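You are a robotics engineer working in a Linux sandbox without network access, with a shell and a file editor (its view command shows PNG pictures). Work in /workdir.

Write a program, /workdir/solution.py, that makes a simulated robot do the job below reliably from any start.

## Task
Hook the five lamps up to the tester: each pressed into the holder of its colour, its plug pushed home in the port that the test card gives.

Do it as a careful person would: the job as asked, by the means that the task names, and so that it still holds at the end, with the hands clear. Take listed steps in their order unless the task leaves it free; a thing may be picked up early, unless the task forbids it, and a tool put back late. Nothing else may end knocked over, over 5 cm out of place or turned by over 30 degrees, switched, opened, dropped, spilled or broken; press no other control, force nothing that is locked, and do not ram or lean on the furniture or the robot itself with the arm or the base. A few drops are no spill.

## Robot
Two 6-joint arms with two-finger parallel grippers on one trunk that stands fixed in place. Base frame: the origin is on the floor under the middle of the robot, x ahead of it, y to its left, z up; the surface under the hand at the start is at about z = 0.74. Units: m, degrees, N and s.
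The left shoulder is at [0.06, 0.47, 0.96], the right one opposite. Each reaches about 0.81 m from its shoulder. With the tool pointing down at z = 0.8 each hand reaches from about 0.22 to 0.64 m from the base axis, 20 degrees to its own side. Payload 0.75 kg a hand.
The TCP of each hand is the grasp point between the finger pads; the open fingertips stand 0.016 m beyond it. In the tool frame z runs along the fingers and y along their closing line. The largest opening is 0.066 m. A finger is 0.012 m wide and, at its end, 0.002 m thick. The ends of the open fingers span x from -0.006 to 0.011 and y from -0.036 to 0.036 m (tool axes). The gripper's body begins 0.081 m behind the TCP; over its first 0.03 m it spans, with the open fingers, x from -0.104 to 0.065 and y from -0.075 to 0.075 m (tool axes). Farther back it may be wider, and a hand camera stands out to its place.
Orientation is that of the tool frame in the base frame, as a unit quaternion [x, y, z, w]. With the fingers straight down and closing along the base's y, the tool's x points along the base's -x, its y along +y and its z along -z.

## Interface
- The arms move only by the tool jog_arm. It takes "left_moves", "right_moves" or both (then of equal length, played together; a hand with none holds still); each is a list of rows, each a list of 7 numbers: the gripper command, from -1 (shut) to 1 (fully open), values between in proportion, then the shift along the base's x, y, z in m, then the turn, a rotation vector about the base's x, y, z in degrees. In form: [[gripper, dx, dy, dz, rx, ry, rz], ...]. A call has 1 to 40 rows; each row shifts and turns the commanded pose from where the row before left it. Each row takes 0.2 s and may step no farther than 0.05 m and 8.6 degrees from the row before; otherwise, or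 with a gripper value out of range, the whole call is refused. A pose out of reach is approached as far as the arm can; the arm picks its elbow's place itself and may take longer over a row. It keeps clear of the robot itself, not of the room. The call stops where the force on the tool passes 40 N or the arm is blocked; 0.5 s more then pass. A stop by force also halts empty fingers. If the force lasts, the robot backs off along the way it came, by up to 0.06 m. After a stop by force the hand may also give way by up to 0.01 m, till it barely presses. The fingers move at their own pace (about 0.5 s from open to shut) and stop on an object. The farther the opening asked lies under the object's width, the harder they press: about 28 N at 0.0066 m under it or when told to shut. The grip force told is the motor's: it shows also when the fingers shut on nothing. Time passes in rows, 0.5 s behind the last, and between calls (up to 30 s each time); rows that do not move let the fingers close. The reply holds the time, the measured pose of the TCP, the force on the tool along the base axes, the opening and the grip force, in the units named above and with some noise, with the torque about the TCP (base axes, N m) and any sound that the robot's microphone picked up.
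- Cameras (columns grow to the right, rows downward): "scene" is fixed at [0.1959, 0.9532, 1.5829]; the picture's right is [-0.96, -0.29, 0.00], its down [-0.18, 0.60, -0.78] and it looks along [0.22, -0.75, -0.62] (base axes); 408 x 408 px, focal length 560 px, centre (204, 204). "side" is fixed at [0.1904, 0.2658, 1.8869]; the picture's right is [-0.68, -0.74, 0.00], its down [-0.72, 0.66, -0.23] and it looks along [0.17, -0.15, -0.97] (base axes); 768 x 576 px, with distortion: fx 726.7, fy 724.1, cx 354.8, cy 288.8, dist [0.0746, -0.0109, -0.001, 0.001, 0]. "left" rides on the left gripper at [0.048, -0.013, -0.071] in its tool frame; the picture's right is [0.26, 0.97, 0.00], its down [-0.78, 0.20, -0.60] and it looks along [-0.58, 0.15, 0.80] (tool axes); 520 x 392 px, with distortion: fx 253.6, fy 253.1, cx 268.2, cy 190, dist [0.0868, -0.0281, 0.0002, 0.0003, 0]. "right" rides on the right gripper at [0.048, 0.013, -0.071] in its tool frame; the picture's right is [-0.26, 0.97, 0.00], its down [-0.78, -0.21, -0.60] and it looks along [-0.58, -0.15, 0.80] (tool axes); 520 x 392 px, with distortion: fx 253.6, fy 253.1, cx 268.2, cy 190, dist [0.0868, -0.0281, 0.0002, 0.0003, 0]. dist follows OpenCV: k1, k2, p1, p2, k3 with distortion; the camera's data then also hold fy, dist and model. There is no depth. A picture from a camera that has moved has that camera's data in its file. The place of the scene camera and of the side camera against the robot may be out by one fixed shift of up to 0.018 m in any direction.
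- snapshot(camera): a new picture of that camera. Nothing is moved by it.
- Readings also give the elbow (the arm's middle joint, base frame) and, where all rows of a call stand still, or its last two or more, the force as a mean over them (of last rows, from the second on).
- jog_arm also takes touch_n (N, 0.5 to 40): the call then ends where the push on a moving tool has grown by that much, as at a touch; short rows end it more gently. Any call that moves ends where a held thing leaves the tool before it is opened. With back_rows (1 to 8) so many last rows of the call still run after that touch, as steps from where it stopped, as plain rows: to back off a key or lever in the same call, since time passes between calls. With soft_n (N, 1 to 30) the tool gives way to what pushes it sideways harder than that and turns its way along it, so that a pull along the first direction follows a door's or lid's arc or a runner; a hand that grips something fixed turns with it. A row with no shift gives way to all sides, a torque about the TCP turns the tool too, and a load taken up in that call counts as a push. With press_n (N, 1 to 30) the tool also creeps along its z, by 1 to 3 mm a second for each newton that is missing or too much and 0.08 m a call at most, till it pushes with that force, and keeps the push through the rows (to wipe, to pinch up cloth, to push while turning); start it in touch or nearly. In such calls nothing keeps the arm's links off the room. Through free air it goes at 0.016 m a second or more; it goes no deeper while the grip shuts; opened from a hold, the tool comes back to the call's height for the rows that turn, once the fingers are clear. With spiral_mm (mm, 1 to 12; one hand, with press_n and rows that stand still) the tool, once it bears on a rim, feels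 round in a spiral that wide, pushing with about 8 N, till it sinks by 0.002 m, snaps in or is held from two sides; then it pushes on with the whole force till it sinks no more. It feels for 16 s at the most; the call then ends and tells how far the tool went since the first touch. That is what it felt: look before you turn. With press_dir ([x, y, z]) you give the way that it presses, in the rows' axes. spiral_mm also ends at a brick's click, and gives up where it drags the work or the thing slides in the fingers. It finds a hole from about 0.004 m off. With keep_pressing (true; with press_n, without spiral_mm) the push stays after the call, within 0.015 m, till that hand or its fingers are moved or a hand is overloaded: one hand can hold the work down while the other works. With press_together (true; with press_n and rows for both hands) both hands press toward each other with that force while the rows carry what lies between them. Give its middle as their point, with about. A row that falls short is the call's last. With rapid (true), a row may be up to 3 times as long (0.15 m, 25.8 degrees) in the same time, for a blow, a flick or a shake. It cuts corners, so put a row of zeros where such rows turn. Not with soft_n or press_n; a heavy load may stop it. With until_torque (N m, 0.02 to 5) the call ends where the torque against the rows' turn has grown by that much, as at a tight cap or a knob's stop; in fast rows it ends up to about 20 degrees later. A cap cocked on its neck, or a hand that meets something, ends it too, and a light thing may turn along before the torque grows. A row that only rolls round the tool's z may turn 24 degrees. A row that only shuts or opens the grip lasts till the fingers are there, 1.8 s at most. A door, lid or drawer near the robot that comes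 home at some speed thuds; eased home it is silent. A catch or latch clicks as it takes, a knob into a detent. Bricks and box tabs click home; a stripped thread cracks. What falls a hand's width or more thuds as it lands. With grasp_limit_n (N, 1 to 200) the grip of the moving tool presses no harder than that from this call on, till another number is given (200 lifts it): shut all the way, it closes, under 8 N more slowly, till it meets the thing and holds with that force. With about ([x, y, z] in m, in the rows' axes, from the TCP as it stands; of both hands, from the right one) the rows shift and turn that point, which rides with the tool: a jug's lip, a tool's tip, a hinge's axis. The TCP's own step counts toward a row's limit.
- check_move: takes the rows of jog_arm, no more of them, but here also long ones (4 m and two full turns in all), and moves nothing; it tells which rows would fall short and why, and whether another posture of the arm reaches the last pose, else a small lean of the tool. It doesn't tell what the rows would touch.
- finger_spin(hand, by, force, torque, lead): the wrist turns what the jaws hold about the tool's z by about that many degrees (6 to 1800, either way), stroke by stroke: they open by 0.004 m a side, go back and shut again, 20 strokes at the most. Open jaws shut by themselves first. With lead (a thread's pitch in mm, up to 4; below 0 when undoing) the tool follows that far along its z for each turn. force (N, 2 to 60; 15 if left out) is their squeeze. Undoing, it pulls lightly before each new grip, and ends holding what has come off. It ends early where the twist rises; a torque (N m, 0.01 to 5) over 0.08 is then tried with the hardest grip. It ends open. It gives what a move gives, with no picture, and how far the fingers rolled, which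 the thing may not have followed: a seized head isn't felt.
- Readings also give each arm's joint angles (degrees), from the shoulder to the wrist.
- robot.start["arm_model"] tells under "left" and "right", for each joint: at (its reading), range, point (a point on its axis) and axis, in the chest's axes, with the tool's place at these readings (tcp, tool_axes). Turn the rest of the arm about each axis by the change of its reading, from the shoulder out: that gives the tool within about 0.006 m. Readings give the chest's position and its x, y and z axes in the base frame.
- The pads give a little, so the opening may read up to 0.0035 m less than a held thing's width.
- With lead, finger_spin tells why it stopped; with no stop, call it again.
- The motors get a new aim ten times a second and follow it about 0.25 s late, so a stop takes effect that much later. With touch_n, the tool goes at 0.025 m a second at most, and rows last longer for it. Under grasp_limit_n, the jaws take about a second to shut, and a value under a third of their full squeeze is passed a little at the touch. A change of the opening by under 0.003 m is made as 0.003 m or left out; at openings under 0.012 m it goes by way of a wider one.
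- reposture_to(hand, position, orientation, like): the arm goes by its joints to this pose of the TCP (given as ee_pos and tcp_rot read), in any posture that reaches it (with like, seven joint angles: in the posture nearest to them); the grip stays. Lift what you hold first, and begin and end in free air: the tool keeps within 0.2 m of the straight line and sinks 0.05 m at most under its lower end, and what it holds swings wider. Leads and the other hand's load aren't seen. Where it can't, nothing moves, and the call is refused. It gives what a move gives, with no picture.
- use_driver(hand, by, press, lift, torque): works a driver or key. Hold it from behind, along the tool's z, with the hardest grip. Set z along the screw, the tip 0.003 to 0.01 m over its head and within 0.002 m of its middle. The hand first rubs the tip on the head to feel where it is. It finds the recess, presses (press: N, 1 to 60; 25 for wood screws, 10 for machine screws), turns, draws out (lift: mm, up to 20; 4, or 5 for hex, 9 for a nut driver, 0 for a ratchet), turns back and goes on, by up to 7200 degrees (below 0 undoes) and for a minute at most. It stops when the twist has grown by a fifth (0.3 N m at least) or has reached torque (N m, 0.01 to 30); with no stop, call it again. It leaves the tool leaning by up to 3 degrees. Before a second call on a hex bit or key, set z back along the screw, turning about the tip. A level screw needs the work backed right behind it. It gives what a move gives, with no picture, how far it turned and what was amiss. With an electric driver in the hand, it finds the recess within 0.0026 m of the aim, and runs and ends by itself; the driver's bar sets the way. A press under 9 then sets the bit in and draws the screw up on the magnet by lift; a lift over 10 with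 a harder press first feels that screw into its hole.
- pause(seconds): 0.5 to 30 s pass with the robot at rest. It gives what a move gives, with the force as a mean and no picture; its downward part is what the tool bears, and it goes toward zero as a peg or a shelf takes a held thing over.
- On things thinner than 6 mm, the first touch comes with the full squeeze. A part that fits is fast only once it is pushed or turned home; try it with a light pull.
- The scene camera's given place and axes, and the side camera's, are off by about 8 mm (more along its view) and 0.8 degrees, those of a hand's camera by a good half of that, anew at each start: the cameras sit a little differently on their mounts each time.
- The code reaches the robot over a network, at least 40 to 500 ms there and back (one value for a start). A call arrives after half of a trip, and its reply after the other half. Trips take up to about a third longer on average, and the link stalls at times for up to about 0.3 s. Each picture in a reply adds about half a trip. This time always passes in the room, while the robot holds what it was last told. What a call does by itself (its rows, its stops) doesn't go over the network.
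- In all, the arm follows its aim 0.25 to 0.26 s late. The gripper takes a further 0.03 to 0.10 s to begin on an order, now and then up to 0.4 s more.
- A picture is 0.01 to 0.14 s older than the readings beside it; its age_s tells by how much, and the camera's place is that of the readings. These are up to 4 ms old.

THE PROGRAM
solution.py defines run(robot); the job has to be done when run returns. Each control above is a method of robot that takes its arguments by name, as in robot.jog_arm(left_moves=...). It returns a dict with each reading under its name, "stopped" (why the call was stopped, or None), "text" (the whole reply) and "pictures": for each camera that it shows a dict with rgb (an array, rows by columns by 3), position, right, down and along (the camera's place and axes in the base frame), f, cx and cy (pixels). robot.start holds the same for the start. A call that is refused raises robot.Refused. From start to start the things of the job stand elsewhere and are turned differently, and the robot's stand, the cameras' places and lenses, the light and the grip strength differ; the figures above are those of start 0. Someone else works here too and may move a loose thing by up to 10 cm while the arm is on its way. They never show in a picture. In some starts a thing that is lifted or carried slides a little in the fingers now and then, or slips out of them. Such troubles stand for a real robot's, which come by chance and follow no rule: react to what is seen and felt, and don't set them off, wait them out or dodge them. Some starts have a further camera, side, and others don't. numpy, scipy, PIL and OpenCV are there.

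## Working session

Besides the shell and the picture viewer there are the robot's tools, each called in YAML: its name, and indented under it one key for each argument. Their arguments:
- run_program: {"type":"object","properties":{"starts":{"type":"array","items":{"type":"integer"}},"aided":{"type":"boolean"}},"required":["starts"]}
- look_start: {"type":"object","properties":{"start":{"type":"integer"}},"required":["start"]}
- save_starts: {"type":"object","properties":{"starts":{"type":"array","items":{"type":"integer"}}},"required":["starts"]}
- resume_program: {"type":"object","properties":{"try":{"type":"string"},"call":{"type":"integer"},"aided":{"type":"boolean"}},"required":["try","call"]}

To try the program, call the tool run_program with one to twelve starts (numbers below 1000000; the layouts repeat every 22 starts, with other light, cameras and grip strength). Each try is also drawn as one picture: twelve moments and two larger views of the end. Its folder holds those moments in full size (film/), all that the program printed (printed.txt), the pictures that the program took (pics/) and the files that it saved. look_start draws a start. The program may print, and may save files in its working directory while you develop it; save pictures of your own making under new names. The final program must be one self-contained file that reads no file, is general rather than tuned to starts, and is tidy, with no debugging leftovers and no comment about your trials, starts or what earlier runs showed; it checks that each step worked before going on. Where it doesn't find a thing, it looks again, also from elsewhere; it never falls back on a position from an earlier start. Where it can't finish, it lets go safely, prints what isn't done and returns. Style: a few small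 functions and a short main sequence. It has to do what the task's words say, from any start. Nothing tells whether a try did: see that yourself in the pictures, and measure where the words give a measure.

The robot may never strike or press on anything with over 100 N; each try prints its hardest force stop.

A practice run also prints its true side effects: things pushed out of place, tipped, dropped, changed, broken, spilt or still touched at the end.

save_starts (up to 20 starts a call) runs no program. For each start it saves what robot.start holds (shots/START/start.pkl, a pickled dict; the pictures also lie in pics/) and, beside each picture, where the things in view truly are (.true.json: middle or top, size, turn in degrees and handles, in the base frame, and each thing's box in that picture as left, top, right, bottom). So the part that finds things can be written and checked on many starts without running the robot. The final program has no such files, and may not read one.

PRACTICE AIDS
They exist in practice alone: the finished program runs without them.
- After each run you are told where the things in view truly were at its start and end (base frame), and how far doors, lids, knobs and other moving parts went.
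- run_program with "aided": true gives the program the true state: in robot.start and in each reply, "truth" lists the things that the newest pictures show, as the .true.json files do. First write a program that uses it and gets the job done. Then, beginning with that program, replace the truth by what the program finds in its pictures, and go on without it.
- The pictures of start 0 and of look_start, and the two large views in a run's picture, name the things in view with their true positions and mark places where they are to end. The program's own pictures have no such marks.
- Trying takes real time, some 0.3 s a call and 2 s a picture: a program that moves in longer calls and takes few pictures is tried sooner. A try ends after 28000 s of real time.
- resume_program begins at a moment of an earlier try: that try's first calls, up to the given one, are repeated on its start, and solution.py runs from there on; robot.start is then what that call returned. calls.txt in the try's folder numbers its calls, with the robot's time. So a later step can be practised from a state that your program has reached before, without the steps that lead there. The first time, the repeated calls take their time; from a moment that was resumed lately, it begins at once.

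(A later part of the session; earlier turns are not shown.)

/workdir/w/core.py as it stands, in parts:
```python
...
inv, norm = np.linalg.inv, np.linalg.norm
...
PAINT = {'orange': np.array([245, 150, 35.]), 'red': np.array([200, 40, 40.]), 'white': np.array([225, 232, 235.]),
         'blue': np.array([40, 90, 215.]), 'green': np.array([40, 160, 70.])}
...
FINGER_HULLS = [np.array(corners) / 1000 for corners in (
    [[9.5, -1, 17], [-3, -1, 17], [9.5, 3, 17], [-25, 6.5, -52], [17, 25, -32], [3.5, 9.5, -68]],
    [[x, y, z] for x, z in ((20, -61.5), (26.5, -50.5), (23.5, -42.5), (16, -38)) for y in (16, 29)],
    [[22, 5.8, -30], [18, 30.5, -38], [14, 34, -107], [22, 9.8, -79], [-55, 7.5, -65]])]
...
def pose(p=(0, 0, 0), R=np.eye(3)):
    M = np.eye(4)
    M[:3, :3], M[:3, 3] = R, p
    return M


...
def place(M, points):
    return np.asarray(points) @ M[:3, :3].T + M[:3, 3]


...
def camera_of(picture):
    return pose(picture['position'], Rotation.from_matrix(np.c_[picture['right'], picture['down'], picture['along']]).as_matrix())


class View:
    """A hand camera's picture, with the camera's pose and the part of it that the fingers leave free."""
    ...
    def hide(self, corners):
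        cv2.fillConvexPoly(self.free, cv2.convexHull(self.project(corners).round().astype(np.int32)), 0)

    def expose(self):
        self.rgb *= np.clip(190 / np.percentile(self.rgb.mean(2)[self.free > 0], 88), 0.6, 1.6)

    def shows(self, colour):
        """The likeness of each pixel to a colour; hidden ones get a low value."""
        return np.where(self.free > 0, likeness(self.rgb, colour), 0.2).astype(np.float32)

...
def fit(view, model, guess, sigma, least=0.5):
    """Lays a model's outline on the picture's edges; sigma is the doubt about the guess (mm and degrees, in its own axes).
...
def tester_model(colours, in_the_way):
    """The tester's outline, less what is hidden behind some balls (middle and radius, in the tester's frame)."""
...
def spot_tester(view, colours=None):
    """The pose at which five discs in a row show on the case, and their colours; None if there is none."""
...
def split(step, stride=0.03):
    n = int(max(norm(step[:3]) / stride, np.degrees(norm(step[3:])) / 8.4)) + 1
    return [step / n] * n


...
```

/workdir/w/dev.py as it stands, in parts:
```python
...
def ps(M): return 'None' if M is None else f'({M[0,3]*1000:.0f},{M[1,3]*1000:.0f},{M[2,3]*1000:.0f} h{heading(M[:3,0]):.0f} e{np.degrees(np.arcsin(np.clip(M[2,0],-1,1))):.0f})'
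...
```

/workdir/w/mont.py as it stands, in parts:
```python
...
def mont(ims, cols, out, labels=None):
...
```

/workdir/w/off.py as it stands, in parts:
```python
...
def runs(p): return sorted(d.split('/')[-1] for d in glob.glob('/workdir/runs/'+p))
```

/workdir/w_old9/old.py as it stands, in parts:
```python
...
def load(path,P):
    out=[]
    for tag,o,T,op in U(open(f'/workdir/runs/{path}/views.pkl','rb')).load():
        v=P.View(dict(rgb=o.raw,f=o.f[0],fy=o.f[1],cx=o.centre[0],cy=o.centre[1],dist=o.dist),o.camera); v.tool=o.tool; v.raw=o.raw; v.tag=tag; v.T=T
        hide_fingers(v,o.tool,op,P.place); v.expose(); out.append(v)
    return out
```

run_program:
  starts: [500,501,502,503,504,505,506,507,508,509,510,511]
  aided: false

```text
start 500: the program ran to its end; ended at 978 s after 414 calls; force stops 0; side effects: none; picture: runs/064_start500/film.png
truly, at the start (base frame, m): orange lamp lead middle [0.375, 0.17, 0.747]; orange plate lamp middle [0.508, 0.217, 0.774], turned -92.0 degrees; orange lamp plug middle [0.331, 0.022, 0.746], turned -93.0 degrees; red lamp lead middle [0.323, -0.151, 0.747]; red plate lamp middle [0.477, -0.166, 0.774], turned -86.0 degrees; red lamp plug middle [0.243, -0.035, 0.746], turned -93.0 degrees; white lamp lead middle [0.345, 0.324, 0.747]; white plate lamp middle [0.511, 0.327, 0.774], turned -92.0 degrees; white lamp plug middle [0.228, 0.245, 0.746], turned 61.0 degrees; blue lamp lead middle [0.314, -0.224, 0.747]; blue plate lamp middle [0.481, -0.221, 0.774], turned -86.0 degrees; blue lamp plug middle [0.195, -0.149, 0.746], turned 127.0 degrees; green lamp lead middle [0.356, 0.252, 0.747]; green plate lamp middle [0.509, 0.272, 0.774], turned -92.0 degrees; green lamp plug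 middle [0.28, 0.133, 0.746], turned -84.0 degrees; lamp tester middle [0.418, 0.016, 0.768], turned -88.0 degrees
truly, at the end (base frame, m): orange lamp lead middle [0.325, 0.075, 0.765]; orange plate lamp middle [0.415, 0.112, 0.807], turned -92.0 degrees; orange lamp plug middle [0.349, 0.014, 0.766], turned 92.0 degrees; red lamp lead middle [0.313, 0.058, 0.771]; red plate lamp middle [0.416, 0.064, 0.807], turned -64.0 degrees; red lamp plug middle [0.346, 0.11, 0.766], turned -88.0 degrees; white lamp lead middle [0.318, 0.0, 0.783]; white plate lamp middle [0.418, 0.016, 0.807], turned -114.0 degrees; white lamp plug middle [0.352, -0.082, 0.766], turned -87.0 degrees; blue lamp lead middle [0.342, -0.021, 0.782]; blue plate lamp middle [0.419, -0.032, 0.807], turned -73.0 degrees; blue lamp plug middle [0.348, 0.062, 0.766], turned -90.0 degrees; green lamp lead middle [0.333, -0.001, 0.773]; green plate lamp middle [0.421, -0.08, 0.807], turned -114.0 degrees; green lamp plug middle [0.351, -0.034, 0.766], turned -81.0 degrees; gold bolt pot middle [0.375, -0.595, 0.769], turned 21.0 degrees
truly, parts that move: brown kit mailer right inner wall turns from 90 (shut) to 0 (open) degrees: 0 at the start, 0 to 0 on the way, 0 at the end
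All five lamps are hooked up.

start 501: the program ran to its end; ended at 856 s after 376 calls; force stops 0; side effects: none; picture: runs/064_start501/film.png
truly, at the start (base frame, m): orange lamp lead middle [0.353, 0.231, 0.747]; orange plate lamp middle [0.476, 0.3, 0.774], turned -82.0 degrees; orange lamp plug middle [0.334, 0.078, 0.746], turned -84.0 degrees; red lamp lead middle [0.327, -0.127, 0.747]; red plate lamp middle [0.476, -0.169, 0.774], turned -96.0 degrees; red lamp plug middle [0.269, 0.001, 0.746], turned -103.0 degrees; white lamp lead middle [0.298, 0.379, 0.747]; white plate lamp middle [0.462, 0.409, 0.774], turned -82.0 degrees; white lamp plug middle [0.196, 0.282, 0.746], turned 70.0 degrees; blue lamp lead middle [0.306, -0.197, 0.747]; blue plate lamp middle [0.47, -0.224, 0.774], turned -96.0 degrees; blue lamp plug middle [0.202, -0.102, 0.746], turned 117.0 degrees; green lamp lead middle [0.321, 0.309, 0.747]; green plate lamp middle [0.469, 0.354, 0.774], turned -82.0 degrees; green lamp plug middle [0.265, 0.18, 0.746], turned -75.0 degrees; lamp tester middle [0.487, 0.051, 0.768], turned -81.0 degrees
truly, at the end (base frame, m): orange lamp lead middle [0.363, 0.112, 0.764]; orange plate lamp middle [0.471, 0.145, 0.807], turned -82.0 degrees; orange lamp plug middle [0.419, 0.04, 0.766], turned 99.0 degrees; red lamp lead middle [0.392, 0.082, 0.778]; red plate lamp middle [0.479, 0.098, 0.807], turned -67.0 degrees; red lamp plug middle [0.404, 0.134, 0.766], turned -129.0 degrees; white lamp lead middle [0.402, -0.028, 0.771]; white plate lamp middle [0.487, 0.05, 0.807], turned -84.0 degrees; white lamp plug middle [0.435, -0.055, 0.766], turned 104.0 degrees; blue lamp lead middle [0.38, 0.013, 0.762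]; blue plate lamp middle [0.495, 0.003, 0.807], turned -66.0 degrees; blue lamp plug middle [0.412, 0.087, 0.766], turned -83.0 degrees; green lamp lead middle [0.377, -0.039, 0.779]; green plate lamp middle [0.502, -0.044, 0.807], turned -82.0 degrees; green lamp plug middle [0.427, -0.008, 0.765], turned 109.0 degrees; gold bolt pot middle [0.375, -0.545, 0.769], turned 21.0 degrees
All five lamps are hooked up.

start 502: the program ran to its end; ended at 981 s after 436 calls; force stops 0; side effects: none; picture: runs/064_start502/film.png
truly, at the start (base frame, m): orange lamp lead middle [0.421, 0.161, 0.747]; orange plate lamp middle [0.534, 0.245, 0.774], turned -75.0 degrees; orange lamp plug middle [0.422, 0.007, 0.746], turned -76.0 degrees; red lamp lead middle [0.444, -0.241, 0.747]; red plate lamp middle [0.585, -0.305, 0.774], turned -105.0 degrees; red lamp plug middle [0.407, -0.105, 0.746], turned -112.0 degrees; white lamp lead middle [0.347, 0.3, 0.747]; white plate lamp middle [0.505, 0.351, 0.774], turned -75.0 degrees; white lamp plug middle [0.258, 0.19, 0.746], turned 77.0 degrees; blue lamp lead middle [0.412, -0.307, 0.747]; blue plate lamp middle [0.571, -0.358, 0.774], turned -105.0 degrees; blue lamp plug middle [0.324, -0.197, 0.746], turned 108.0 degrees; green lamp lead middle [0.378, 0.234, 0.747]; green plate lamp middle [0.519, 0.298, 0.774], turned -75.0 degrees; green lamp plug middle [0.34, 0.098, 0.746], turned -67.0 degrees; lamp tester middle [0.517, -0.038, 0.768], turned -94.0 degrees
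truly, at the end (base frame, m): orange lamp lead middle [0.401, 0.055, 0.764]; orange plate lamp middle [0.516, 0.066, 0.807], turned -96.0 degrees; orange lamp plug middle [0.44, -0.025, 0.766], turned -88.0 degrees; red lamp lead middle [0.415, 0.028, 0.769]; red plate lamp middle [0.512, 0.018, 0.807], turned -69.0 degrees; red lamp plug middle [0.447, 0.071, 0.766], turned -128.0 degrees; white lamp lead middle [0.456, -0.077, 0.783]; white plate lamp middle [0.508, -0.03, 0.807], turned -52.0 degrees; white lamp plug middle [0.433, -0.121, 0.765], turned 87.0 degrees; blue lamp lead middle [0.396, -0.045, 0.763]; blue plate lamp middle [0.505, -0.078, 0.807], turned -89.0 degrees; blue lamp plug middle [0.444, 0.023, 0.766], turned -98.0 degrees; green lamp lead middle [0.414, -0.072, 0.762]; green plate lamp middle [0.501, -0.126, 0.807], turned -101.0 degrees; green lamp plug middle [0.437, -0.073, 0.766], turned -104.0 degrees; brown kit mailer right inner wall middle [0.365, 0.508, 0.741], turned to 0.0 degrees (shut 90.0, open 0.0)
truly, parts that move: brown kit mailer right inner wall turns from 90 (shut) to 0 (open) degrees: 0 at the start, 0 to 0 on the way, 0 at the end
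All five lamps are hooked up.

start 503: the program crashed; ended at 2001 s after 723 calls; force stops 1, the hardest at 40 N; side effects: none; picture: runs/064_start503/film.png
truly, at the start (base frame, m): orange lamp lead middle [0.378, 0.119, 0.747]; orange plate lamp middle [0.514, 0.155, 0.774], turned -97.0 degrees; orange lamp plug middle [0.322, -0.025, 0.746], turned -98.0 degrees; red lamp lead middle [0.383, -0.247, 0.747]; red plate lamp middle [0.536, -0.272, 0.774], turned -90.0 degrees; red lamp plug middle [0.311, -0.126, 0.746], turned -97.0 degrees; white lamp lead middle [0.361, 0.275, 0.747]; white plate lamp middle [0.526, 0.264, 0.774], turned -97.0 degrees; white lamp plug middle [0.238, 0.206, 0.746], turned 56.0 degrees; blue lamp lead middle [0.37, -0.319, 0.747]; blue plate lamp middle [0.536, -0.327, 0.774], turned -90.0 degrees; blue lamp plug middle [0.256, -0.236, 0.746], turned 123.0 degrees; green lamp lead middle [0.365, 0.202, 0.747]; green plate lamp middle [0.52, 0.209, 0.774], turned -97.0 degrees; green lamp plug middle [0.28, 0.091, 0.746], turned -89.0 degrees; lamp tester middle [0.504, -0.041, 0.768], turned -102.0 degrees
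truly, at the end (base frame, m): orange lamp lead middle [0.407, 0.059, 0.766]; orange plate lamp middle [0.524, 0.053, 0.807], turned -118.0 degrees; orange lamp plug middle [0.437, -0.026, 0.766], turned -94.0 degrees; red lamp lead middle [0.389, 0.018, 0.78]; red plate lamp middle [0.514, 0.006, 0.807], turned -168.0 degrees; red lamp plug middle [0.273, -0.007, 0.747], turned -41.0 degrees; white lamp lead middle [0.41, -0.05, 0.785]; white plate lamp middle [0.504, -0.041, 0.807], turned -147.0 degrees; white lamp plug middle [0.418, -0.121, 0.766], turned -41.0 degrees; blue lamp lead middle [0.388, -0.019, 0.777]; blue plate lamp middle [0.495, -0.088, 0.807], turned -80.0 degrees; blue lamp plug middle [0.447, 0.02, 0.766], turned -102.0 degrees; green lamp lead middle [0.404, -0.042, 0.773]; green plate lamp middle [0.485, -0.135, 0.807], turned -119.0 degrees; green lamp plug middle [0.427, -0.074, 0.766], turned -98.0 degrees; lamp tester middle [0.504, -0.041, 0.768], turned -102.0 degrees
truly, parts that move: brown kit mailer right inner wall turns from 90 (shut) to 0 (open) degrees: 0 at the start, 0 to 0 on the way, 0 at the end
the left arm was stopped; trying again
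no hand can get at the red lamp; trying again
no hand can get at the red lamp; trying again
no hand can get at the red lamp; trying again
the red lamp does not show from near by; trying again
the red lamp does not show from near by; trying again
Traceback (most recent call last):
  File "solution.py", line 1481, in run
    job.check()
    ~~~~~~~~~^^
  File "solution.py", line 1462, in check
    doubted = [thing for thing in doubted if not (self.see_seated(view, thing) and thing.done)]
                                                  ~~~~~~~~~~~~~~~^^^^^^^^^^^^^
  File "solution.py", line 1019, in see_seated
    seat = self.tester @ thing.seat
           ~~~~~~~~~~~~^~~~~~~~~~~~
ValueError: matmul: Input operand 1 does not have enough dimensions (has 0, gufunc core with signature (n?,k),(k,m?)->(n?,m?) requires 1)

start 504: the program ran to its end; ended at 979 s after 421 calls; force stops 0; side effects: none; picture: runs/064_start504/film.png
truly, at the start (base frame, m): orange lamp lead middle [0.378, 0.036, 0.747]; orange plate lamp middle [0.492, 0.118, 0.774], turned -75.0 degrees; orange lamp plug middle [0.378, -0.119, 0.746], turned -77.0 degrees; red lamp lead middle [0.382, -0.332, 0.747]; red plate lamp middle [0.524, -0.392, 0.774], turned -104.0 degrees; red lamp plug middle [0.34, -0.197, 0.746], turned -111.0 degrees; white lamp lead middle [0.305, 0.175, 0.747]; white plate lamp middle [0.464, 0.225, 0.774], turned -75.0 degrees; white lamp plug middle [0.216, 0.066, 0.746], turned 77.0 degrees; blue lamp lead middle [0.352, -0.399, 0.747]; blue plate lamp middle [0.511, -0.446, 0.774], turned -104.0 degrees; blue lamp plug middle [0.261, -0.291, 0.746], turned 109.0 degrees; green lamp lead middle [0.336, 0.109, 0.747]; green plate lamp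 middle [0.478, 0.171, 0.774], turned -75.0 degrees; green lamp plug middle [0.297, -0.026, 0.746], turned -68.0 degrees; lamp tester middle [0.499, -0.144, 0.768], turned -87.0 degrees
truly, at the end (base frame, m): orange lamp lead middle [0.414, -0.055, 0.774]; orange plate lamp middle [0.494, -0.048, 0.807], turned -105.0 degrees; orange lamp plug middle [0.431, -0.147, 0.766], turned 94.0 degrees; red lamp lead middle [0.383, -0.1, 0.762]; red plate lamp middle [0.496, -0.095, 0.807], turned -78.0 degrees; red lamp plug middle [0.425, -0.052, 0.766], turned 137.0 degrees; white lamp lead middle [0.408, -0.202, 0.762]; white plate lamp middle [0.499, -0.143, 0.807], turned -94.0 degrees; white lamp plug middle [0.437, -0.243, 0.766], turned 93.0 degrees; blue lamp lead middle [0.393, -0.181, 0.771]; blue plate lamp middle [0.502, -0.191, 0.807], turned -74.0 degrees; blue lamp plug middle [0.428, -0.099, 0.766], turned -143.0 degrees; green lamp lead middle [0.39, -0.2, 0.763]; green plate lamp middle [0.505, -0.239, 0.807], turned -96.0 degrees; green lamp plug middle [0.432, -0.194, 0.766], turned 90.0 degrees; brown kit mailer right outer wall middle [0.315, 0.477, 0.741], turned to 0.0 degrees (shut 90.0, open 0.0)
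truly, parts that move: brown kit mailer right outer wall turns from 90 (shut) to 0 (open) degrees: 0 at the start, 0 to 0 on the way, 0 at the end
All five lamps are hooked up.

start 505: the program ran to its end; ended at 936 s after 429 calls; force stops 2, the hardest at 40 N; side effects: none; picture: runs/064_start505/film.png
truly, at the start (base frame, m): orange lamp lead middle [0.348, 0.202, 0.747]; orange plate lamp middle [0.487, 0.22, 0.774], turned -104.0 degrees; orange lamp plug middle [0.273, 0.067, 0.746], turned -106.0 degrees; red lamp lead middle [0.373, -0.183, 0.747]; red plate lamp middle [0.522, -0.228, 0.774], turned -97.0 degrees; red lamp plug middle [0.318, -0.054, 0.746], turned -104.0 degrees; white lamp lead middle [0.351, 0.359, 0.747]; white plate lamp middle [0.514, 0.326, 0.774], turned -104.0 degrees; white lamp plug middle [0.22, 0.307, 0.746], turned 48.0 degrees; blue lamp lead middle [0.351, -0.253, 0.747]; blue plate lamp middle [0.515, -0.282, 0.774], turned -97.0 degrees; blue lamp plug middle [0.249, -0.156, 0.746], turned 116.0 degrees; green lamp lead middle [0.346, 0.286, 0.747]; green plate lamp middle [0.5, 0.273, 0.774], turned -104.0 degrees; green lamp plug middle [0.246, 0.187, 0.746], turned -97.0 degrees; lamp tester middle [0.505, 0.002, 0.768], turned -89.0 degrees
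truly, at the end (base frame, m): orange lamp lead middle [0.395, 0.091, 0.771]; orange plate lamp middle [0.504, 0.098, 0.807], turned -114.0 degrees; orange lamp plug middle [0.437, 0.001, 0.766], turned -85.0 degrees; red lamp lead middle [0.39, 0.044, 0.764]; red plate lamp middle [0.504, 0.05, 0.807], turned -60.0 degrees; red lamp plug middle [0.435, 0.097, 0.766], turned -90.0 degrees; white lamp lead middle [0.418, -0.043, 0.773]; white plate lamp middle [0.505, 0.002, 0.807], turned -137.0 degrees; white lamp plug middle [0.439, -0.095, 0.766], turned 91.0 degrees; blue lamp lead middle [0.395, -0.025, 0.763]; blue plate lamp middle [0.506, -0.046, 0.807], turned -74.0 degrees; blue lamp plug middle [0.436, 0.049, 0.766], turned -94.0 degrees; green lamp lead middle [0.407, -0.06, 0.769]; green plate lamp middle [0.507, -0.094, 0.807], turned -131.0 degrees; green lamp plug middle [0.438, -0.047, 0.766], turned 91.0 degrees; fixings packet middle [0.285, 0.47, 0.75], turned -4.0 degrees
All five lamps are hooked up.

start 506: the program ran to its end; ended at 912 s after 402 calls; force stops 0; side effects: none; picture: runs/064_start506/film.png
truly, at the start (base frame, m): orange lamp lead middle [0.454, 0.211, 0.747]; orange plate lamp middle [0.583, 0.267, 0.774], turned -88.0 degrees; orange lamp plug middle [0.42, 0.06, 0.746], turned -89.0 degrees; red lamp lead middle [0.446, -0.164, 0.747]; red plate lamp middle [0.598, -0.192, 0.774], turned -91.0 degrees; red lamp plug middle [0.376, -0.042, 0.746], turned -98.0 degrees; white lamp lead middle [0.413, 0.363, 0.747]; white plate lamp middle [0.578, 0.377, 0.774], turned -88.0 degrees; white lamp plug middle [0.302, 0.276, 0.746], turned 64.0 degrees; blue lamp lead middle [0.431, -0.236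, 0.747]; blue plate lamp middle [0.597, -0.247, 0.774], turned -91.0 degrees; blue lamp plug middle [0.319, -0.151, 0.746], turned 122.0 degrees; green lamp lead middle [0.429, 0.291, 0.747]; green plate lamp middle [0.58, 0.322, 0.774], turned -88.0 degrees; green lamp plug middle [0.361, 0.168, 0.746], turned -80.0 degrees; lamp tester middle [0.533, 0.048, 0.768], turned -90.0 degrees
truly, at the end (base frame, m): orange lamp lead middle [0.437, 0.067, 0.769]; orange plate lamp middle [0.532, 0.144, 0.807], turned -86.0 degrees; orange lamp plug middle [0.462, 0.048, 0.767], turned -92.0 degrees; red lamp lead middle [0.462, 0.13, 0.764]; red plate lamp middle [0.532, 0.096, 0.807], turned -59.0 degrees; red lamp plug middle [0.463, 0.143, 0.766], turned 44.0 degrees; white lamp lead middle [0.436, 0.036, 0.785]; white plate lamp middle [0.533, 0.048, 0.807], turned -126.0 degrees; white lamp plug middle [0.465, -0.048, 0.766], turned -88.0 degrees; blue lamp lead middle [0.421, 0.028, 0.764]; blue plate lamp middle [0.533, 0.0, 0.807], turned -66.0 degrees; blue lamp plug middle [0.464, 0.095, 0.766], turned -91.0 degrees; green lamp lead middle [0.45, 0.029, 0.765]; green plate lamp middle [0.533, -0.048, 0.807], turned -115.0 degrees; green lamp plug middle [0.464, -0.001, 0.766], turned -84.0 degrees; fixings packet middle [0.385, 0.52, 0.75], turned -4.0 degrees
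All five lamps are hooked up.

start 507: the program ran to its end; ended at 956 s after 437 calls; force stops 9, the hardest at 40 N; side effects: none; picture: runs/064_start507/film.png
truly, at the start (base frame, m): orange lamp lead middle [0.413, 0.131, 0.747]; orange plate lamp middle [0.553, 0.13, 0.774], turned -112.0 degrees; orange lamp plug middle [0.321, 0.006, 0.746], turned -113.0 degrees; red lamp lead middle [0.402, -0.268, 0.747]; red plate lamp middle [0.553, -0.299, 0.774], turned -93.0 degrees; red lamp plug middle [0.335, -0.144, 0.746], turned -99.0 degrees; white lamp lead middle [0.437, 0.286, 0.747]; white plate lamp middle [0.594, 0.232, 0.774], turned -112.0 degrees; white lamp plug middle [0.3, 0.252, 0.746], turned 41.0 degrees; blue lamp lead middle [0.385, -0.339, 0.747]; blue plate lamp middle [0.551, -0.354, 0.774], turned -93.0 degrees; blue lamp plug middle [0.275, -0.251, 0.746], turned 120.0 degrees; green lamp lead middle [0.422, 0.215, 0.747]; green plate lamp middle [0.573, 0.181, 0.774], turned -112.0 degrees; green lamp plug middle [0.31, 0.129, 0.746], turned -104.0 degrees; lamp tester middle [0.496, -0.068, 0.768], turned -86.0 degrees
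truly, at the end (base frame, m): orange lamp lead middle [0.373, 0.1, 0.766]; orange plate lamp middle [0.465, 0.097, 0.807], turned -122.0 degrees; orange lamp plug middle [0.398, 0.0, 0.766], turned 90.0 degrees; red lamp lead middle [0.351, 0.04, 0.763]; red plate lamp middle [0.466, 0.049, 0.807], turned -68.0 degrees; red lamp plug middle [0.396, 0.096, 0.766], turned -97.0 degrees; white lamp lead middle [0.368, -0.043, 0.764]; white plate lamp middle [0.467, 0.001, 0.807], turned -112.0 degrees; white lamp plug middle [0.4, -0.096, 0.766], turned -65.0 degrees; blue lamp lead middle [0.359, -0.036, 0.776]; blue plate lamp middle [0.467, -0.047, 0.807], turned -73.0 degrees; blue lamp plug middle [0.396, 0.048, 0.766], turned -89.0 degrees; green lamp lead middle [0.405, -0.051, 0.771]; green plate lamp middle [0.468, -0.095, 0.807], turned -164.0 degrees; green lamp plug middle [0.399, -0.048, 0.766], turned 102.0 degrees; brown kit mailer right inner wall middle [0.365, 0.508, 0.741], turned to 0.0 degrees (shut 90.0, open 0.0)
truly, parts that move: brown kit mailer right inner wall turns from 90 (shut) to 0 (open) degrees: 0 at the start, 0 to 0 on the way, 0 at the end
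the left arm was stopped; trying again
the left arm was stopped; trying again
the left arm was stopped; trying again
All five lamps are hooked up.

start 508: the program ran to its end; ended at 952 s after 413 calls; force stops 1, the hardest at 40 N; side effects: none; picture: runs/064_start508/film.png
truly, at the start (base frame, m): orange lamp lead middle [0.433, -0.032, 0.747]; orange plate lamp middle [0.552, 0.043, 0.774], turned -79.0 degrees; orange lamp plug middle [0.423, -0.186, 0.746], turned -81.0 degrees; red lamp lead middle [0.397, -0.316, 0.747]; red plate lamp middle [0.551, -0.329, 0.774], turned -86.0 degrees; red lamp plug middle [0.316, -0.201, 0.746], turned -93.0 degrees; white lamp lead middle [0.369, 0.113, 0.747]; white plate lamp middle [0.531, 0.152, 0.774], turned -79.0 degrees; white lamp plug middle [0.273, 0.01, 0.746], turned 73.0 degrees; blue lamp lead middle [0.389, -0.389, 0.747]; blue plate lamp middle [0.555, -0.384, 0.774], turned -86.0 degrees; blue lamp plug middle [0.269, -0.315, 0.746], turned 127.0 degrees; green lamp lead middle [0.396, 0.044, 0.747]; green plate lamp middle [0.541, 0.098, 0.774], turned -79.0 degrees; green lamp plug middle [0.348, -0.088, 0.746], turned -71.0 degrees; lamp rack middle [0.541, 0.098, 0.751], turned -79.0 degrees
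truly, at the end (base frame, m): orange lamp lead middle [0.439, -0.076, 0.769]; orange plate lamp middle [0.523, -0.053, 0.807], turned -97.0 degrees; orange lamp plug middle [0.473, -0.16, 0.766], turned 100.0 degrees; red lamp lead middle [0.418, -0.122, 0.763]; red plate lamp middle [0.532, -0.101, 0.807], turned -66.0 degrees; red lamp plug middle [0.456, -0.066, 0.766], turned 174.0 degrees; white lamp lead middle [0.44, -0.199, 0.76]; white plate lamp middle [0.541, -0.148, 0.807], turned -88.0 degrees; white lamp plug middle [0.491, -0.255, 0.766], turned 100.0 degrees; blue lamp lead middle [0.431, -0.195, 0.775]; blue plate lamp middle [0.549, -0.195, 0.807], turned -58.0 degrees; blue lamp plug middle [0.465, -0.113, 0.766], turned -74.0 degrees; green lamp lead middle [0.437, -0.24, 0.768]; green plate lamp middle [0.558, -0.242, 0.807], turned -78.0 degrees; green lamp plug middle [0.482, -0.207, 0.766], turned -80.0 degrees; brown kit mailer right inner wall middle [0.415, 0.409, 0.741], turned to 0.0 degrees (shut 90.0, open 0.0)
truly, parts that move: brown kit mailer right outer wall turns from 90 (shut) to 0 (open) degrees: 0 at the start, 0 to 0 on the way, 0 at the end; brown kit mailer right inner wall turns from 90 (shut) to 0 (open) degrees: 0 at the start, 0 to 0 on the way, 0 at the end; brown kit mailer right front ear turns from 90 (shut) to 0 (open) degrees: -0 at the start, -0 to -0 on the way, -0 at the end
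All five lamps are hooked up.

start 509: the program ran to its end; ended at 87 s after 22 calls; force stops 0; side effects: none; picture: runs/064_start509/film.png
truly, at the start (base frame, m): orange lamp lead middle [0.401, 0.196, 0.747]; orange plate lamp middle [0.527, 0.258, 0.774], turned -85.0 degrees; orange lamp plug middle [0.374, 0.044, 0.746], turned -87.0 degrees; red lamp lead middle [0.394, -0.197, 0.747]; red plate lamp middle [0.542, -0.242, 0.774], turned -98.0 degrees; red lamp plug middle [0.339, -0.068, 0.746], turned -105.0 degrees; white lamp lead middle [0.353, 0.346, 0.747]; white plate lamp middle [0.518, 0.367, 0.774], turned -85.0 degrees; white lamp plug middle [0.246, 0.254, 0.746], turned 67.0 degrees; blue lamp lead middle [0.371, -0.267, 0.747]; blue plate lamp middle [0.535, -0.297, 0.774], turned -98.0 degrees; blue lamp plug middle [0.27, -0.169, 0.746], turned 115.0 degrees; green lamp lead middle [0.372, 0.275, 0.747]; green plate lamp middle [0.522, 0.313, 0.774], turned -85.0 degrees; green lamp plug middle [0.31, 0.149, 0.746], turned -78.0 degrees; lamp tester middle [0.521, -0.002, 0.768], turned -107.0 degrees
truly, at the end (base frame, m): orange lamp lead middle [0.401, 0.196, 0.747]; orange plate lamp middle [0.527, 0.258, 0.774], turned -85.0 degrees; orange lamp plug middle [0.374, 0.044, 0.746], turned -87.0 degrees; red lamp lead middle [0.394, -0.197, 0.747]; red plate lamp middle [0.542, -0.242, 0.774], turned -98.0 degrees; red lamp plug middle [0.339, -0.068, 0.746], turned -105.0 degrees; white lamp lead middle [0.353, 0.346, 0.747]; white plate lamp middle [0.518, 0.367, 0.774], turned -85.0 degrees; white lamp plug middle [0.246, 0.254, 0.746], turned 67.0 degrees; blue lamp lead middle [0.371, -0.267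, 0.747]; blue plate lamp middle [0.535, -0.297, 0.774], turned -98.0 degrees; blue lamp plug middle [0.27, -0.169, 0.746], turned 115.0 degrees; green lamp lead middle [0.372, 0.275, 0.747]; green plate lamp middle [0.522, 0.313, 0.774], turned -85.0 degrees; green lamp plug middle [0.31, 0.149, 0.746], turned -78.0 degrees; fixings packet middle [0.335, 0.47, 0.75], turned -4.0 degrees
the tester was not found
Not done: orange lamp, red lamp, white lamp, blue lamp, green lamp, orange plug, red plug, white plug, blue plug, green plug

start 510: the program ran to its end; ended at 982 s after 449 calls; force stops 1, the hardest at 40 N; side effects: none; picture: runs/064_start510/film.png
truly, at the start (base frame, m): orange lamp lead middle [0.391, 0.066, 0.747]; orange plate lamp middle [0.511, 0.139, 0.774], turned -80.0 degrees; orange lamp plug middle [0.378, -0.088, 0.746], turned -82.0 degrees; red lamp lead middle [0.317, -0.296, 0.747]; red plate lamp middle [0.461, -0.352, 0.774], turned -102.0 degrees; red lamp plug middle [0.271, -0.163, 0.746], turned -109.0 degrees; white lamp lead middle [0.329, 0.211, 0.747]; white plate lamp middle [0.492, 0.248, 0.774], turned -80.0 degrees; white lamp plug middle [0.231, 0.11, 0.746], turned 72.0 degrees; blue lamp lead middle [0.289, -0.364, 0.747]; blue plate lamp middle [0.45, -0.406, 0.774], turned -102.0 degrees; blue lamp plug middle [0.195, -0.259, 0.746], turned 111.0 degrees; green lamp lead middle [0.355, 0.143, 0.747]; green plate lamp middle [0.501, 0.193, 0.774], turned -80.0 degrees; green lamp plug middle [0.305, 0.011, 0.746], turned -72.0 degrees; lamp rack middle [0.501, 0.193, 0.751], turned -80.0 degrees
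truly, at the end (base frame, m): orange lamp lead middle [0.403, -0.072, 0.765]; orange plate lamp middle [0.478, -0.059, 0.807], turned -110.0 degrees; orange lamp plug middle [0.423, -0.164, 0.766], turned 100.0 degrees; red lamp lead middle [0.38, -0.125, 0.766]; red plate lamp middle [0.484, -0.107, 0.807], turned -75.0 degrees; red lamp plug middle [0.41, -0.068, 0.766], turned 92.0 degrees; white lamp lead middle [0.395, -0.181, 0.761]; white plate lamp middle [0.491, -0.154, 0.807], turned -95.0 degrees; white lamp plug middle [0.436, -0.259, 0.766], turned -81.0 degrees; blue lamp lead middle [0.371, -0.172, 0.776]; blue lamp plug middle [0.417, -0.116, 0.766], turned 97.0 degrees; green lamp lead middle [0.404, -0.215, 0.766]; green plate lamp middle [0.504, -0.249, 0.807], turned -99.0 degrees; green lamp plug middle [0.43, -0.211, 0.766], turned -84.0 degrees; brown kit mailer right outer wall middle [0.315, 0.478, 0.741], turned to 0.0 degrees (shut 90.0, open 0.0); brown kit mailer right wall top middle [0.315, 0.443, 0.741], turned to 0.0 degrees (shut 90.0, open 0.0)
truly, parts that move: brown kit mailer right outer wall turns from 90 (shut) to 0 (open) degrees: 0 at the start, 0 to 0 on the way, 0 at the end; brown kit mailer right wall top turns from 90 (shut) to 0 (open) degrees: 0 at the start, 0 to 0 on the way, 0 at the end
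All five lamps are hooked up.

start 511: the program ran to its end; ended at 1045 s after 416 calls; force stops 0; side effects: none; picture: runs/064_start511/film.png
truly, at the start (base frame, m): orange lamp lead middle [0.348, 0.126, 0.747]; orange plate lamp middle [0.479, 0.174, 0.774], turned -91.0 degrees; orange lamp plug middle [0.305, -0.023, 0.746], turned -93.0 degrees; red lamp lead middle [0.318, -0.203, 0.747]; red plate lamp middle [0.472, -0.214, 0.774], turned -85.0 degrees; red lamp plug middle [0.235, -0.089, 0.746], turned -92.0 degrees; white lamp lead middle [0.316, 0.28, 0.747]; white plate lamp middle [0.482, 0.284, 0.774], turned -91.0 degrees; white lamp plug middle [0.2, 0.2, 0.746], turned 61.0 degrees; blue lamp lead middle [0.311, -0.276, 0.747]; blue plate lamp middle [0.477, -0.269, 0.774], turned -85.0 degrees; blue lamp plug middle [0.19, -0.203, 0.746], turned 128.0 degrees; green lamp lead middle [0.327, 0.208, 0.747]; green plate lamp middle [0.481, 0.229, 0.774], turned -91.0 degrees; green lamp plug middle [0.252, 0.089, 0.746], turned -84.0 degrees; lamp tester middle [0.427, -0.018, 0.768], turned -96.0 degrees
truly, at the end (base frame, m): orange lamp lead middle [0.323, 0.058, 0.761]; orange plate lamp middle [0.438, 0.077, 0.807], turned -89.0 degrees; orange lamp plug middle [0.358, -0.01, 0.766], turned -89.0 degrees; red lamp lead middle [0.322, 0.034, 0.766]; red plate lamp middle [0.433, 0.029, 0.807], turned -84.0 degrees; red lamp plug middle [0.37, 0.085, 0.766], turned -97.0 degrees; white lamp lead middle [0.32, -0.021, 0.763]; white plate lamp middle [0.427, -0.018, 0.807], turned -121.0 degrees; white lamp plug middle [0.347, -0.106, 0.766], turned -94.0 degrees; blue lamp lead middle [0.309, -0.027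, 0.771]; blue plate lamp middle [0.422, -0.066, 0.807], turned -90.0 degrees; blue lamp plug middle [0.365, 0.038, 0.765], turned -113.0 degrees; green lamp lead middle [0.308, -0.071, 0.772]; green plate lamp middle [0.417, -0.114, 0.807], turned -135.0 degrees; green lamp plug middle [0.353, -0.058, 0.766], turned 91.0 degrees; fixings packet middle [0.285, 0.47, 0.75], turned -4.0 degrees
All five lamps are hooked up.
```

```bash
cd /workdir; cp w/good_051.py solution.py; ls runs/064_start509 runs/064_start509/pics; cat runs/064_start509/pics/$(ls runs/064_start509/pics | grep json | tail -1); sed -n '/^def nearest_edges/,/^class Thing/p' w/p1_see.py
```

```text
runs/064_start509:
calls.txt
film
film.png
pics
printed.txt
solution.py

runs/064_start509/pics:
000_left.json
000_left.png
000_right.json
000_right.png
000_scene.json
000_scene.png
000_side.json
000_side.png
003_right.json
003_right.png
007_right.json
007_right.png
010_right.json
010_right.png
014_left.json
014_left.png
018_right.json
018_right.png
022_left.json
022_left.png
026_right.json
026_right.png
029_right.json
029_right.png
{"position": [0.234, -0.0142, 1.0548], "right": [0.2449, 0.9693, 0.0225], "down": [0.6584, -0.1833, 0.73], "along": [0.7117, -0.164, -0.683], "f": 253.6, "cx": 268.2, "cy": 190.0, "fy": 253.1, "dist": [0.0868, -0.0281, 0.0002, 0.0003, 0], "model": "radial", "age_s": 0.042}def nearest_edges(view, uv, n, contrast, reach):
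    """How far along its normal each sample's edge lies in the picture (pixels), and how steep it is."""
    s = np.arange(-reach - 1, reach + 1.01, 0.5)
    profile = sample(view.rgb, uv[:, None] + s[:, None] * n[:, None])
    slope = strength(profile[:, :-2] - profile[:, 2:], contrast[:, None]) * np.maximum(130 / (profile.mean((1, 2)) + 20), 1)[:, None]
    a, b, c = slope[:, :-2], slope[:, 1:-1], slope[:, 2:]
    merit = np.where((b >= a) & (b > c), np.minimum(b, 40) * np.exp(-0.5 * (s[2:-2] / reach) ** 2), 0)
    k, i = np.arange(len(uv)), merit.argmax(1)
    a, b, c = a[k, i], b[k, i], c[k, i]
    return s[2:-2][i] + 0.25 * (a - c) / np.minimum(a - 2 * b + c, -1e-6), b * (merit.max(1) > 0)


def refine(view, model, guess, sigma, x):
    """Draws the outline to the nearest edges. Gives the nudge and how many samples found theirs, of how many in sight."""
    for reach in (5, 3, 2, 2):
        E, uv, n, seen = outline(view, model, guess @ nudge(x))
        offset, slope = nearest_edges(view, uv, n, E[:, 9:], reach)
        found = uv + offset[:, None] * n
        trust = np.minimum(slope / 25, 1) * (seen & (slope > 5))

        def miss(x):
            return ((view.project(place(guess @ nudge(x), E[:, :3])) - found) * n).sum(1)

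        J = (np.stack([miss(x + d) for d in 1e-5 * np.eye(6)], 1) - miss(x)[:, None]) / 1e-5
        for _ in range(3):
            r = miss(x)
            w = 2 * trust / (1 + (3.5 * r / reach) ** 2)
            x = x - np.linalg.solve(J.T @ (J * w[:, None]) + np.diag(sigma ** -2), J.T @ (w * r) + x / sigma ** 2)
    return x, int(((trust > 0) & (abs(miss(x)) < 1.2)).sum()), int(seen.sum())


def fit(view, model, guess, sigma, least=0.5):
    """Lays a model's outline on the picture's edges; sigma is the doubt about the guess (mm and degrees, in its own axes).
    Gives the pose, or None if less than the least share of the outline finds an edge, and that share."""
    sigma = np.r_[np.divide(sigma[:3], 1000), np.radians(sigma[3:])]

    def best(*starts):
        return max((refine(view, model, guess, sigma, x) for x in starts), key=lambda result: result[1] - norm(result[0] / sigma) ** 2)
    x = best(np.zeros(6), search(view, model, guess, sigma))[0]
    nearer = 0.07 * np.r_[place(inv(guess), view.eye) - x[:3], 0, 0, 0]
    x, hits, seen = best(x, x + nearer, x - nearer)
    return guess @ nudge(x) if hits >= max(least * seen, 20) else None, hits / (seen + 5)


def finger_model(opening, origin):
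    parts = []
    for s in (-1, 1):
        a, b = np.array([[0.0085, s * (opening / 2 + 0.0006), 0.016], [-0.0016, s * (opening / 2 + 0.0003), 0.0152]]) - origin
        parts += [line(a, b, [0, -s, 1], 8, DARK), line(a, a + [0.0059, s * 0.0136, -0.03], X, 25, DARK),
                  line(b, b + [-0.018, s * 0.005, -0.05], [-1, -s, 0], 25, DARK)]
    return lambda eye: np.vstack(parts)


# ---------------------------------------------------------------- the tester

def holder(k):
    """The k-th holder from the left in the tester's frame: the middle of its top, x to its back and y to the left."""
    return pose([0, (2 - k) * PITCH, 0.0016]) @ turn('Y', 90)


def port(k):
    return pose([-0.0565, (2 - k) * PITCH, -0.0288])


def lettering(middle, up, left, right, n):
    """The outline of a block of light print: its two sides and, with n samples each, its top and bottom."""
    sides = [line(middle + y * Y - 0.8 * up, middle + y * Y + 0.8 * up, s * Y, 5, -DARK) for y, s in ((left, 1), (right, -1))]
    return sides + [line(middle + left * Y + s * up, middle + right * Y + s * up, s * up, n, -DARK) for s in (-1, 1)]


def tester_model(colours, in_the_way):
    """The tester's outline, less what is hidden behind some balls (middle and radius, in the tester's frame)."""
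    top = [line([-0.056, -0.125, -0.0542], [-0.056, 0.125, -0.0542], [-1, 0, -1], 60, DARK),
           line([0.0544, -0.125, -0.001], [0.0544, 0.125, -0.001], [1, 0, 1], 30, DARK)]
    front = []
    for k, colour in enumerate(colours):
        middle, narrow = (2 - k) * PITCH * Y, 0.0012 * (k == 0)
        top += [arc(middle, 0.01805, X, Y, 28, PAINT[colour] - CASE), arc(middle + 0.0004 * Z, 0.00425, X, Y, 8, DARK)]
        top += lettering(middle - 0.0423 * X, 0.009 * X, 0.005 - 2.2 * narrow, 1.2 * narrow - 0.0045, 2)
        front += [arc(place(port(k), 0.0011 * X), radius, Y, Z, 12, shade) for radius, shade in ((0.00296, DARK), (0.00416, -DARK))]
        for word in ((0.0171 - narrow, -0.006 - narrow, 6), (-0.0108 - narrow, narrow / 2 - 0.0163, 1)):
            front += lettering(middle + [-0.0554, 0, -0.0096], 0.0058 * Z, *word)

    def model(eye):
        ends = [line([-0.05, s * 0.1292, -0.001], [0.05, s * 0.1292, -0.001], s * Y, 12, DARK) for s in (-1, 1) if s * eye[1] < 0.12]
        ends += [line([-0.054, s * 0.129, -0.005], [-0.054, s * 0.129, -0.046], s * Y, 12, DARK) for s in (-1, 1) if s * eye[1] < 0.12 and eye[0] < -0.08]
        E = np.vstack(top + ends + (front if eye[0] < -0.1 and eye[2] < 0.15 else []))
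        for middle, radius in in_the_way:
            E = E[norm(np.cross(unit(E[:, :3] - eye), middle - eye), axis=1) > radius]
        return E
    return model


ON_DISCS = [arc(holder(k)[:3, 3], 0.013, X, Y, 6, ANY)[:, :3] for k in range(5)]
ON_CASE = grid([-0.017, 0.017], PITCH * np.arange(-2.5, 3), [0]).reshape(-1, 3)


def swing_tester(view, M, colours):
    """The pose M, swung about the camera till most of the discs and of the case lie on their colours."""
    angles = np.radians(np.arange(-14, 14.1, 0.7))
    poses = np.array([view.camera @ nudge(np.r_[0, 0, 0, a, b, 0]) for a in angles for b in angles]) @ inv(view.camera) @ M

    def share(colour, points):
        return view.at(view.shows(colour), points @ poses[:, :3, :3].swapaxes(1, 2) + poses[:, None, :3, 3]).mean(1)
    return poses[np.argmax(sum(map(share, colours, ON_DISCS)) * share('case', ON_CASE))]


def spot_tester(view, colours=None):
    """The pose at which five discs in a row show on the case, and their colours; None if there is none."""
    paints = {colour: view.shows(colour) for colour in PAINT}
    discs = [paints[colour] for colour in colours] if colours else [np.max(list(paints.values()), 0)] * 5
    case = view.shows('case')
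    spots = grid(np.arange(0.28, 0.72, 0.004), np.arange(-0.36, 0.36, 0.004), TESTER_TOP + np.array([-0.01, 0, 0.01])).reshape(-1, 1, 3)
    spots = spots[view.at(cv2.blur(case, (91, 91)), spots)[:, 0] > 0.15]
    best, M = 0.25, None
    for yaw in range(-45, 46, 3) if len(spots) else ():
        R = turn('Z', yaw)
        rings = np.array([view.at(discs[k], spots + place(R, ON_DISCS[k])).mean(1) for k in range(5)])
        score = np.sqrt(rings.mean(0) * rings.min(0)) * view.at(case, spots + place(R, ON_CASE)).mean(1)
        if score.max() > best:
            best, M = score.max(), pose(spots[score.argmax(), 0]) @ R
    if M is None or colours:
        return M, colours
    match = np.array([[view.at(paints[colour], place(M, ON_DISCS[k])).mean() for colour in PAINT] for k in range(5)])
    rows, order = linear_sum_assignment(-match)
    return (M, [list(PAINT)[i] for i in order]) if match[rows, order].min() > 0.45 else (None, None)


# ---------------------------------------------------------------- lamps and plugs

class Thing:
```

```bash
cd /workdir/w; cat >> off.py <<'EOF'
import json
def rawview(run,name):
    p=f'/workdir/runs/{run}/pics/{name}'; pic=json.load(open(p+'.json')); pic['rgb']=cv2.imread(p+'.png')[...,::-1].copy()
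    side=name.split('_')[1]; s=1 if side=='right' else -1
    mount=pose([0.048,0.013*s,-0.071],Rotation.from_matrix(np.c_[[-0.26*s,0.97,0],[-0.78,-0.205*s,-0.6],[-0.58,-0.15*s,0.8]]).as_matrix())
    v=View(pic,camera_of(pic)); tool=camera_of(pic)@inv(mount)
    for sd,hull in itertools.product((-1,1),FINGER_HULLS): v.hide(place(tool,(hull+[0,0.033,0])*[1,sd,1]))
    v.expose(); v.d=dict(pic=pic,tool=tool); return v
def rawnames(run): return [f.split('/')[-1][:-4] for f in sorted(glob.glob(f'/workdir/runs/{run}/pics/*t.png'),key=lambda f:int(f.split('/')[-1].split('_')[0])) if '/000_' not in f]
EOF
cat > t76.py <<'EOF'
from off import *
run='064_start509'; ims=[]
for n in rawnames(run):
    v=rawview(run,n); g,c=spot_tester(v); print(n,ps(g),c, g is not None and fit(v,tester_model(c,[]),g,[7]*3+[7/3]*3,0.55)[1])
    if len(ims)<9: ims+=[v.d['pic']['rgb'][...,::-1].copy(),cv2.cvtColor((255*v.shows('case')).astype(np.uint8),8),cv2.cvtColor((255*np.max([v.shows(k) for k in PAINT],0)).astype(np.uint8),8)]
mont(ims,3,'m2.png',['']*9)
EOF
python3 t76.py
```

```text
003_right (520,12,795 h-18 e0) ['orange', 'red', 'white', 'blue', 'green'] 0.9604863221884499
007_right None None False
010_right None None False
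014_left None None False
018_right None None False
022_left None None False
026_right None None False
029_right None None False
```

View /workdir/w/m2.png

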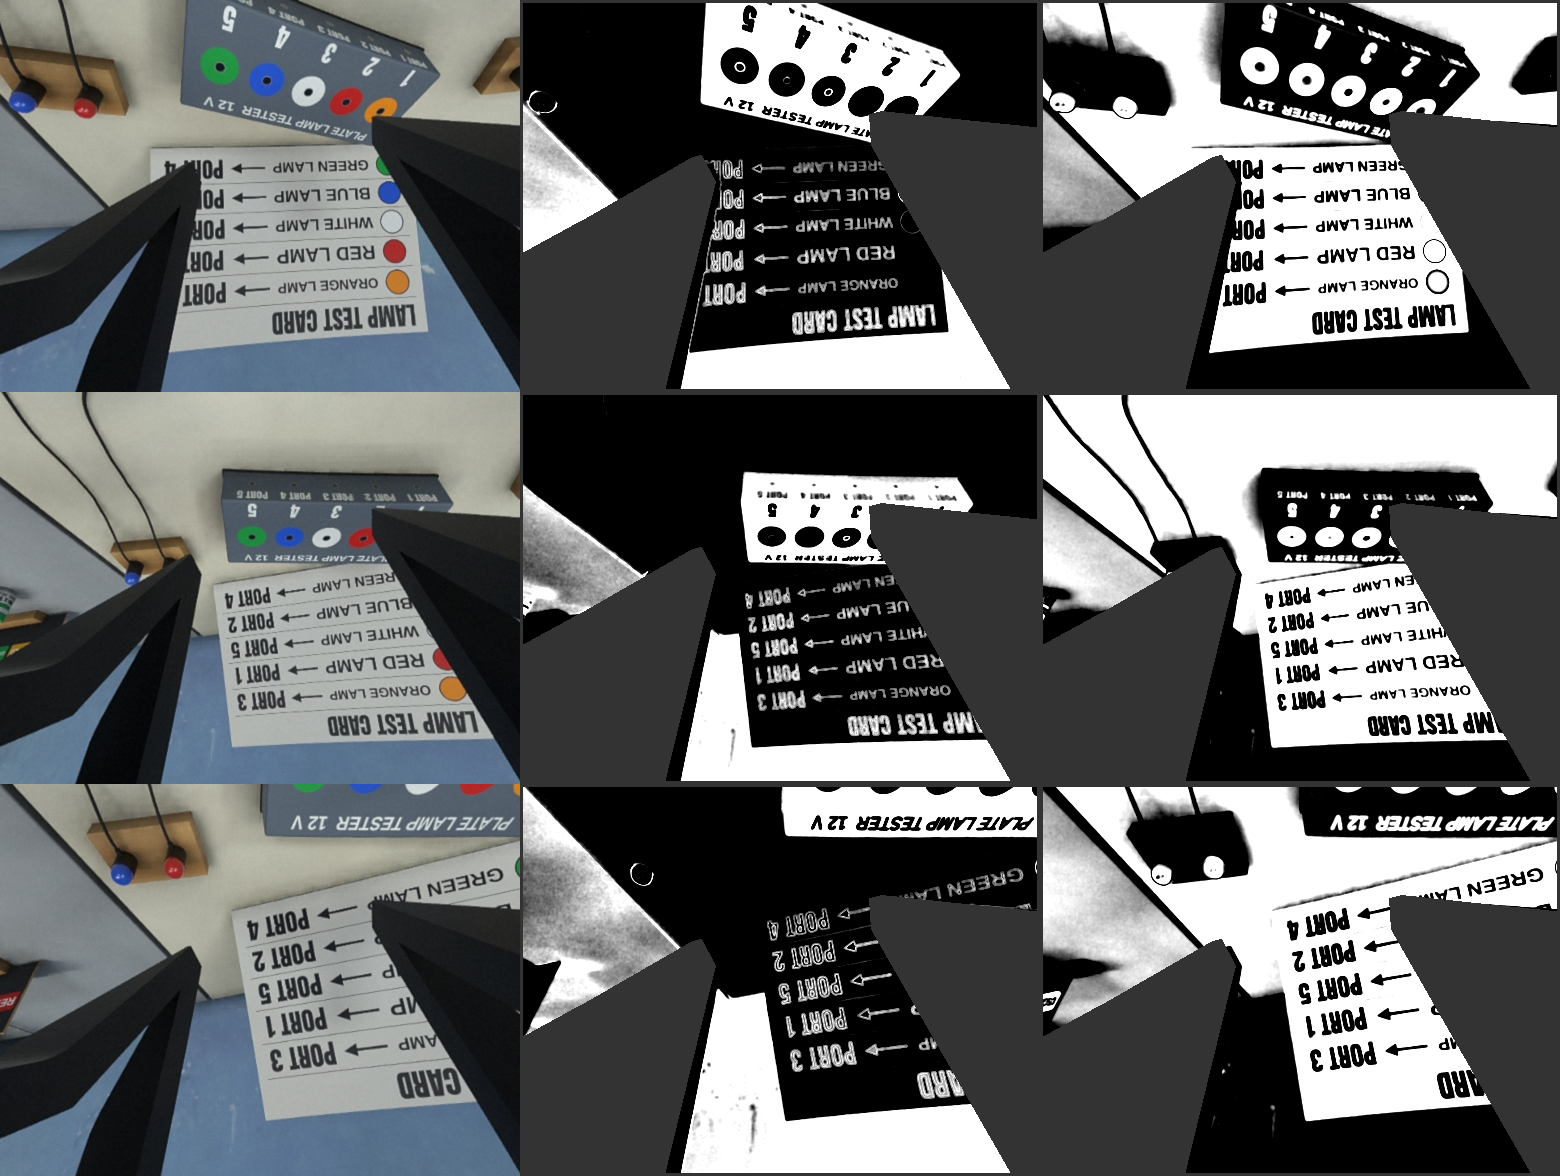

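```bash
cd /workdir/w; cat > t76.py <<'EOF'
from off import *
import collections
run='064_start509'; ims=[];lab=[]
for n in rawnames(run):
    v=rawview(run,n); ims.append(cv2.resize(v.d['pic']['rgb'][...,::-1].copy(),None,fx=.7,fy=.7)); lab.append(n+str((v.eye*100).round()))
mont(ims,4,'m2.png',lab)
C=collections.defaultdict(list)
for r in runs('0[3-6]*'):
    try: L=open(f'/workdir/runs/{r}/log.txt').read()
    except: continue
    if 'read_card' not in L: continue
    a=L.split('find_tester ->')[0].count(' look '); b=L.split('read_card ->')[0].count(' look ')-a; c=L.split('survey ->')[0].count(' look ')-a-b
    C[int(r.split('start')[1])%22].append(f'{a}/{b}/{c}')
for k in sorted(C): print(k,dict(collections.Counter(C[k])))
EOF
python3 t76.py
```

```text
0 {'1/5/6': 5}
1 {'1/3/4': 1, '1/3/7': 5}
2 {'1/3/5': 3}
3 {'1/2/4': 1, '1/2/5': 4, '6/2/5': 1}
4 {'1/3/5': 3, '1/3/7': 4}
5 {'7/2/15': 1, '2/2/8': 4, '2/2/7': 3, '2/2/6': 1}
6 {'1/2/5': 6}
7 {'1/2/5': 4, '2/2/5': 1}
8 {'2/3/5': 3, '1/3/9': 2, '1/3/6': 3, '1/3/5': 1}
9 {'1/2/5': 7, '1/2/8': 1}
10 {'1/3/6': 1, '1/3/9': 2, '1/3/8': 4, '1/3/10': 1}
11 {'2/2/5': 2, '1/2/5': 1, '1/3/5': 1}
12 {'1/3/9': 8}
13 {'2/5/7': 3, '1/5/7': 1}
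14 {'1/2/5': 4}
15 {'5/2/4': 1, '1/2/5': 4}
16 {'2/5/9': 5, '2/3/9': 1}
17 {'1/2/5': 5}
18 {'1/2/5': 5}
19 {'1/2/4': 1, '1/2/5': 3}
20 {'2/2/5': 1, '1/2/5': 4}
21 {'1/2/5': 3}
```

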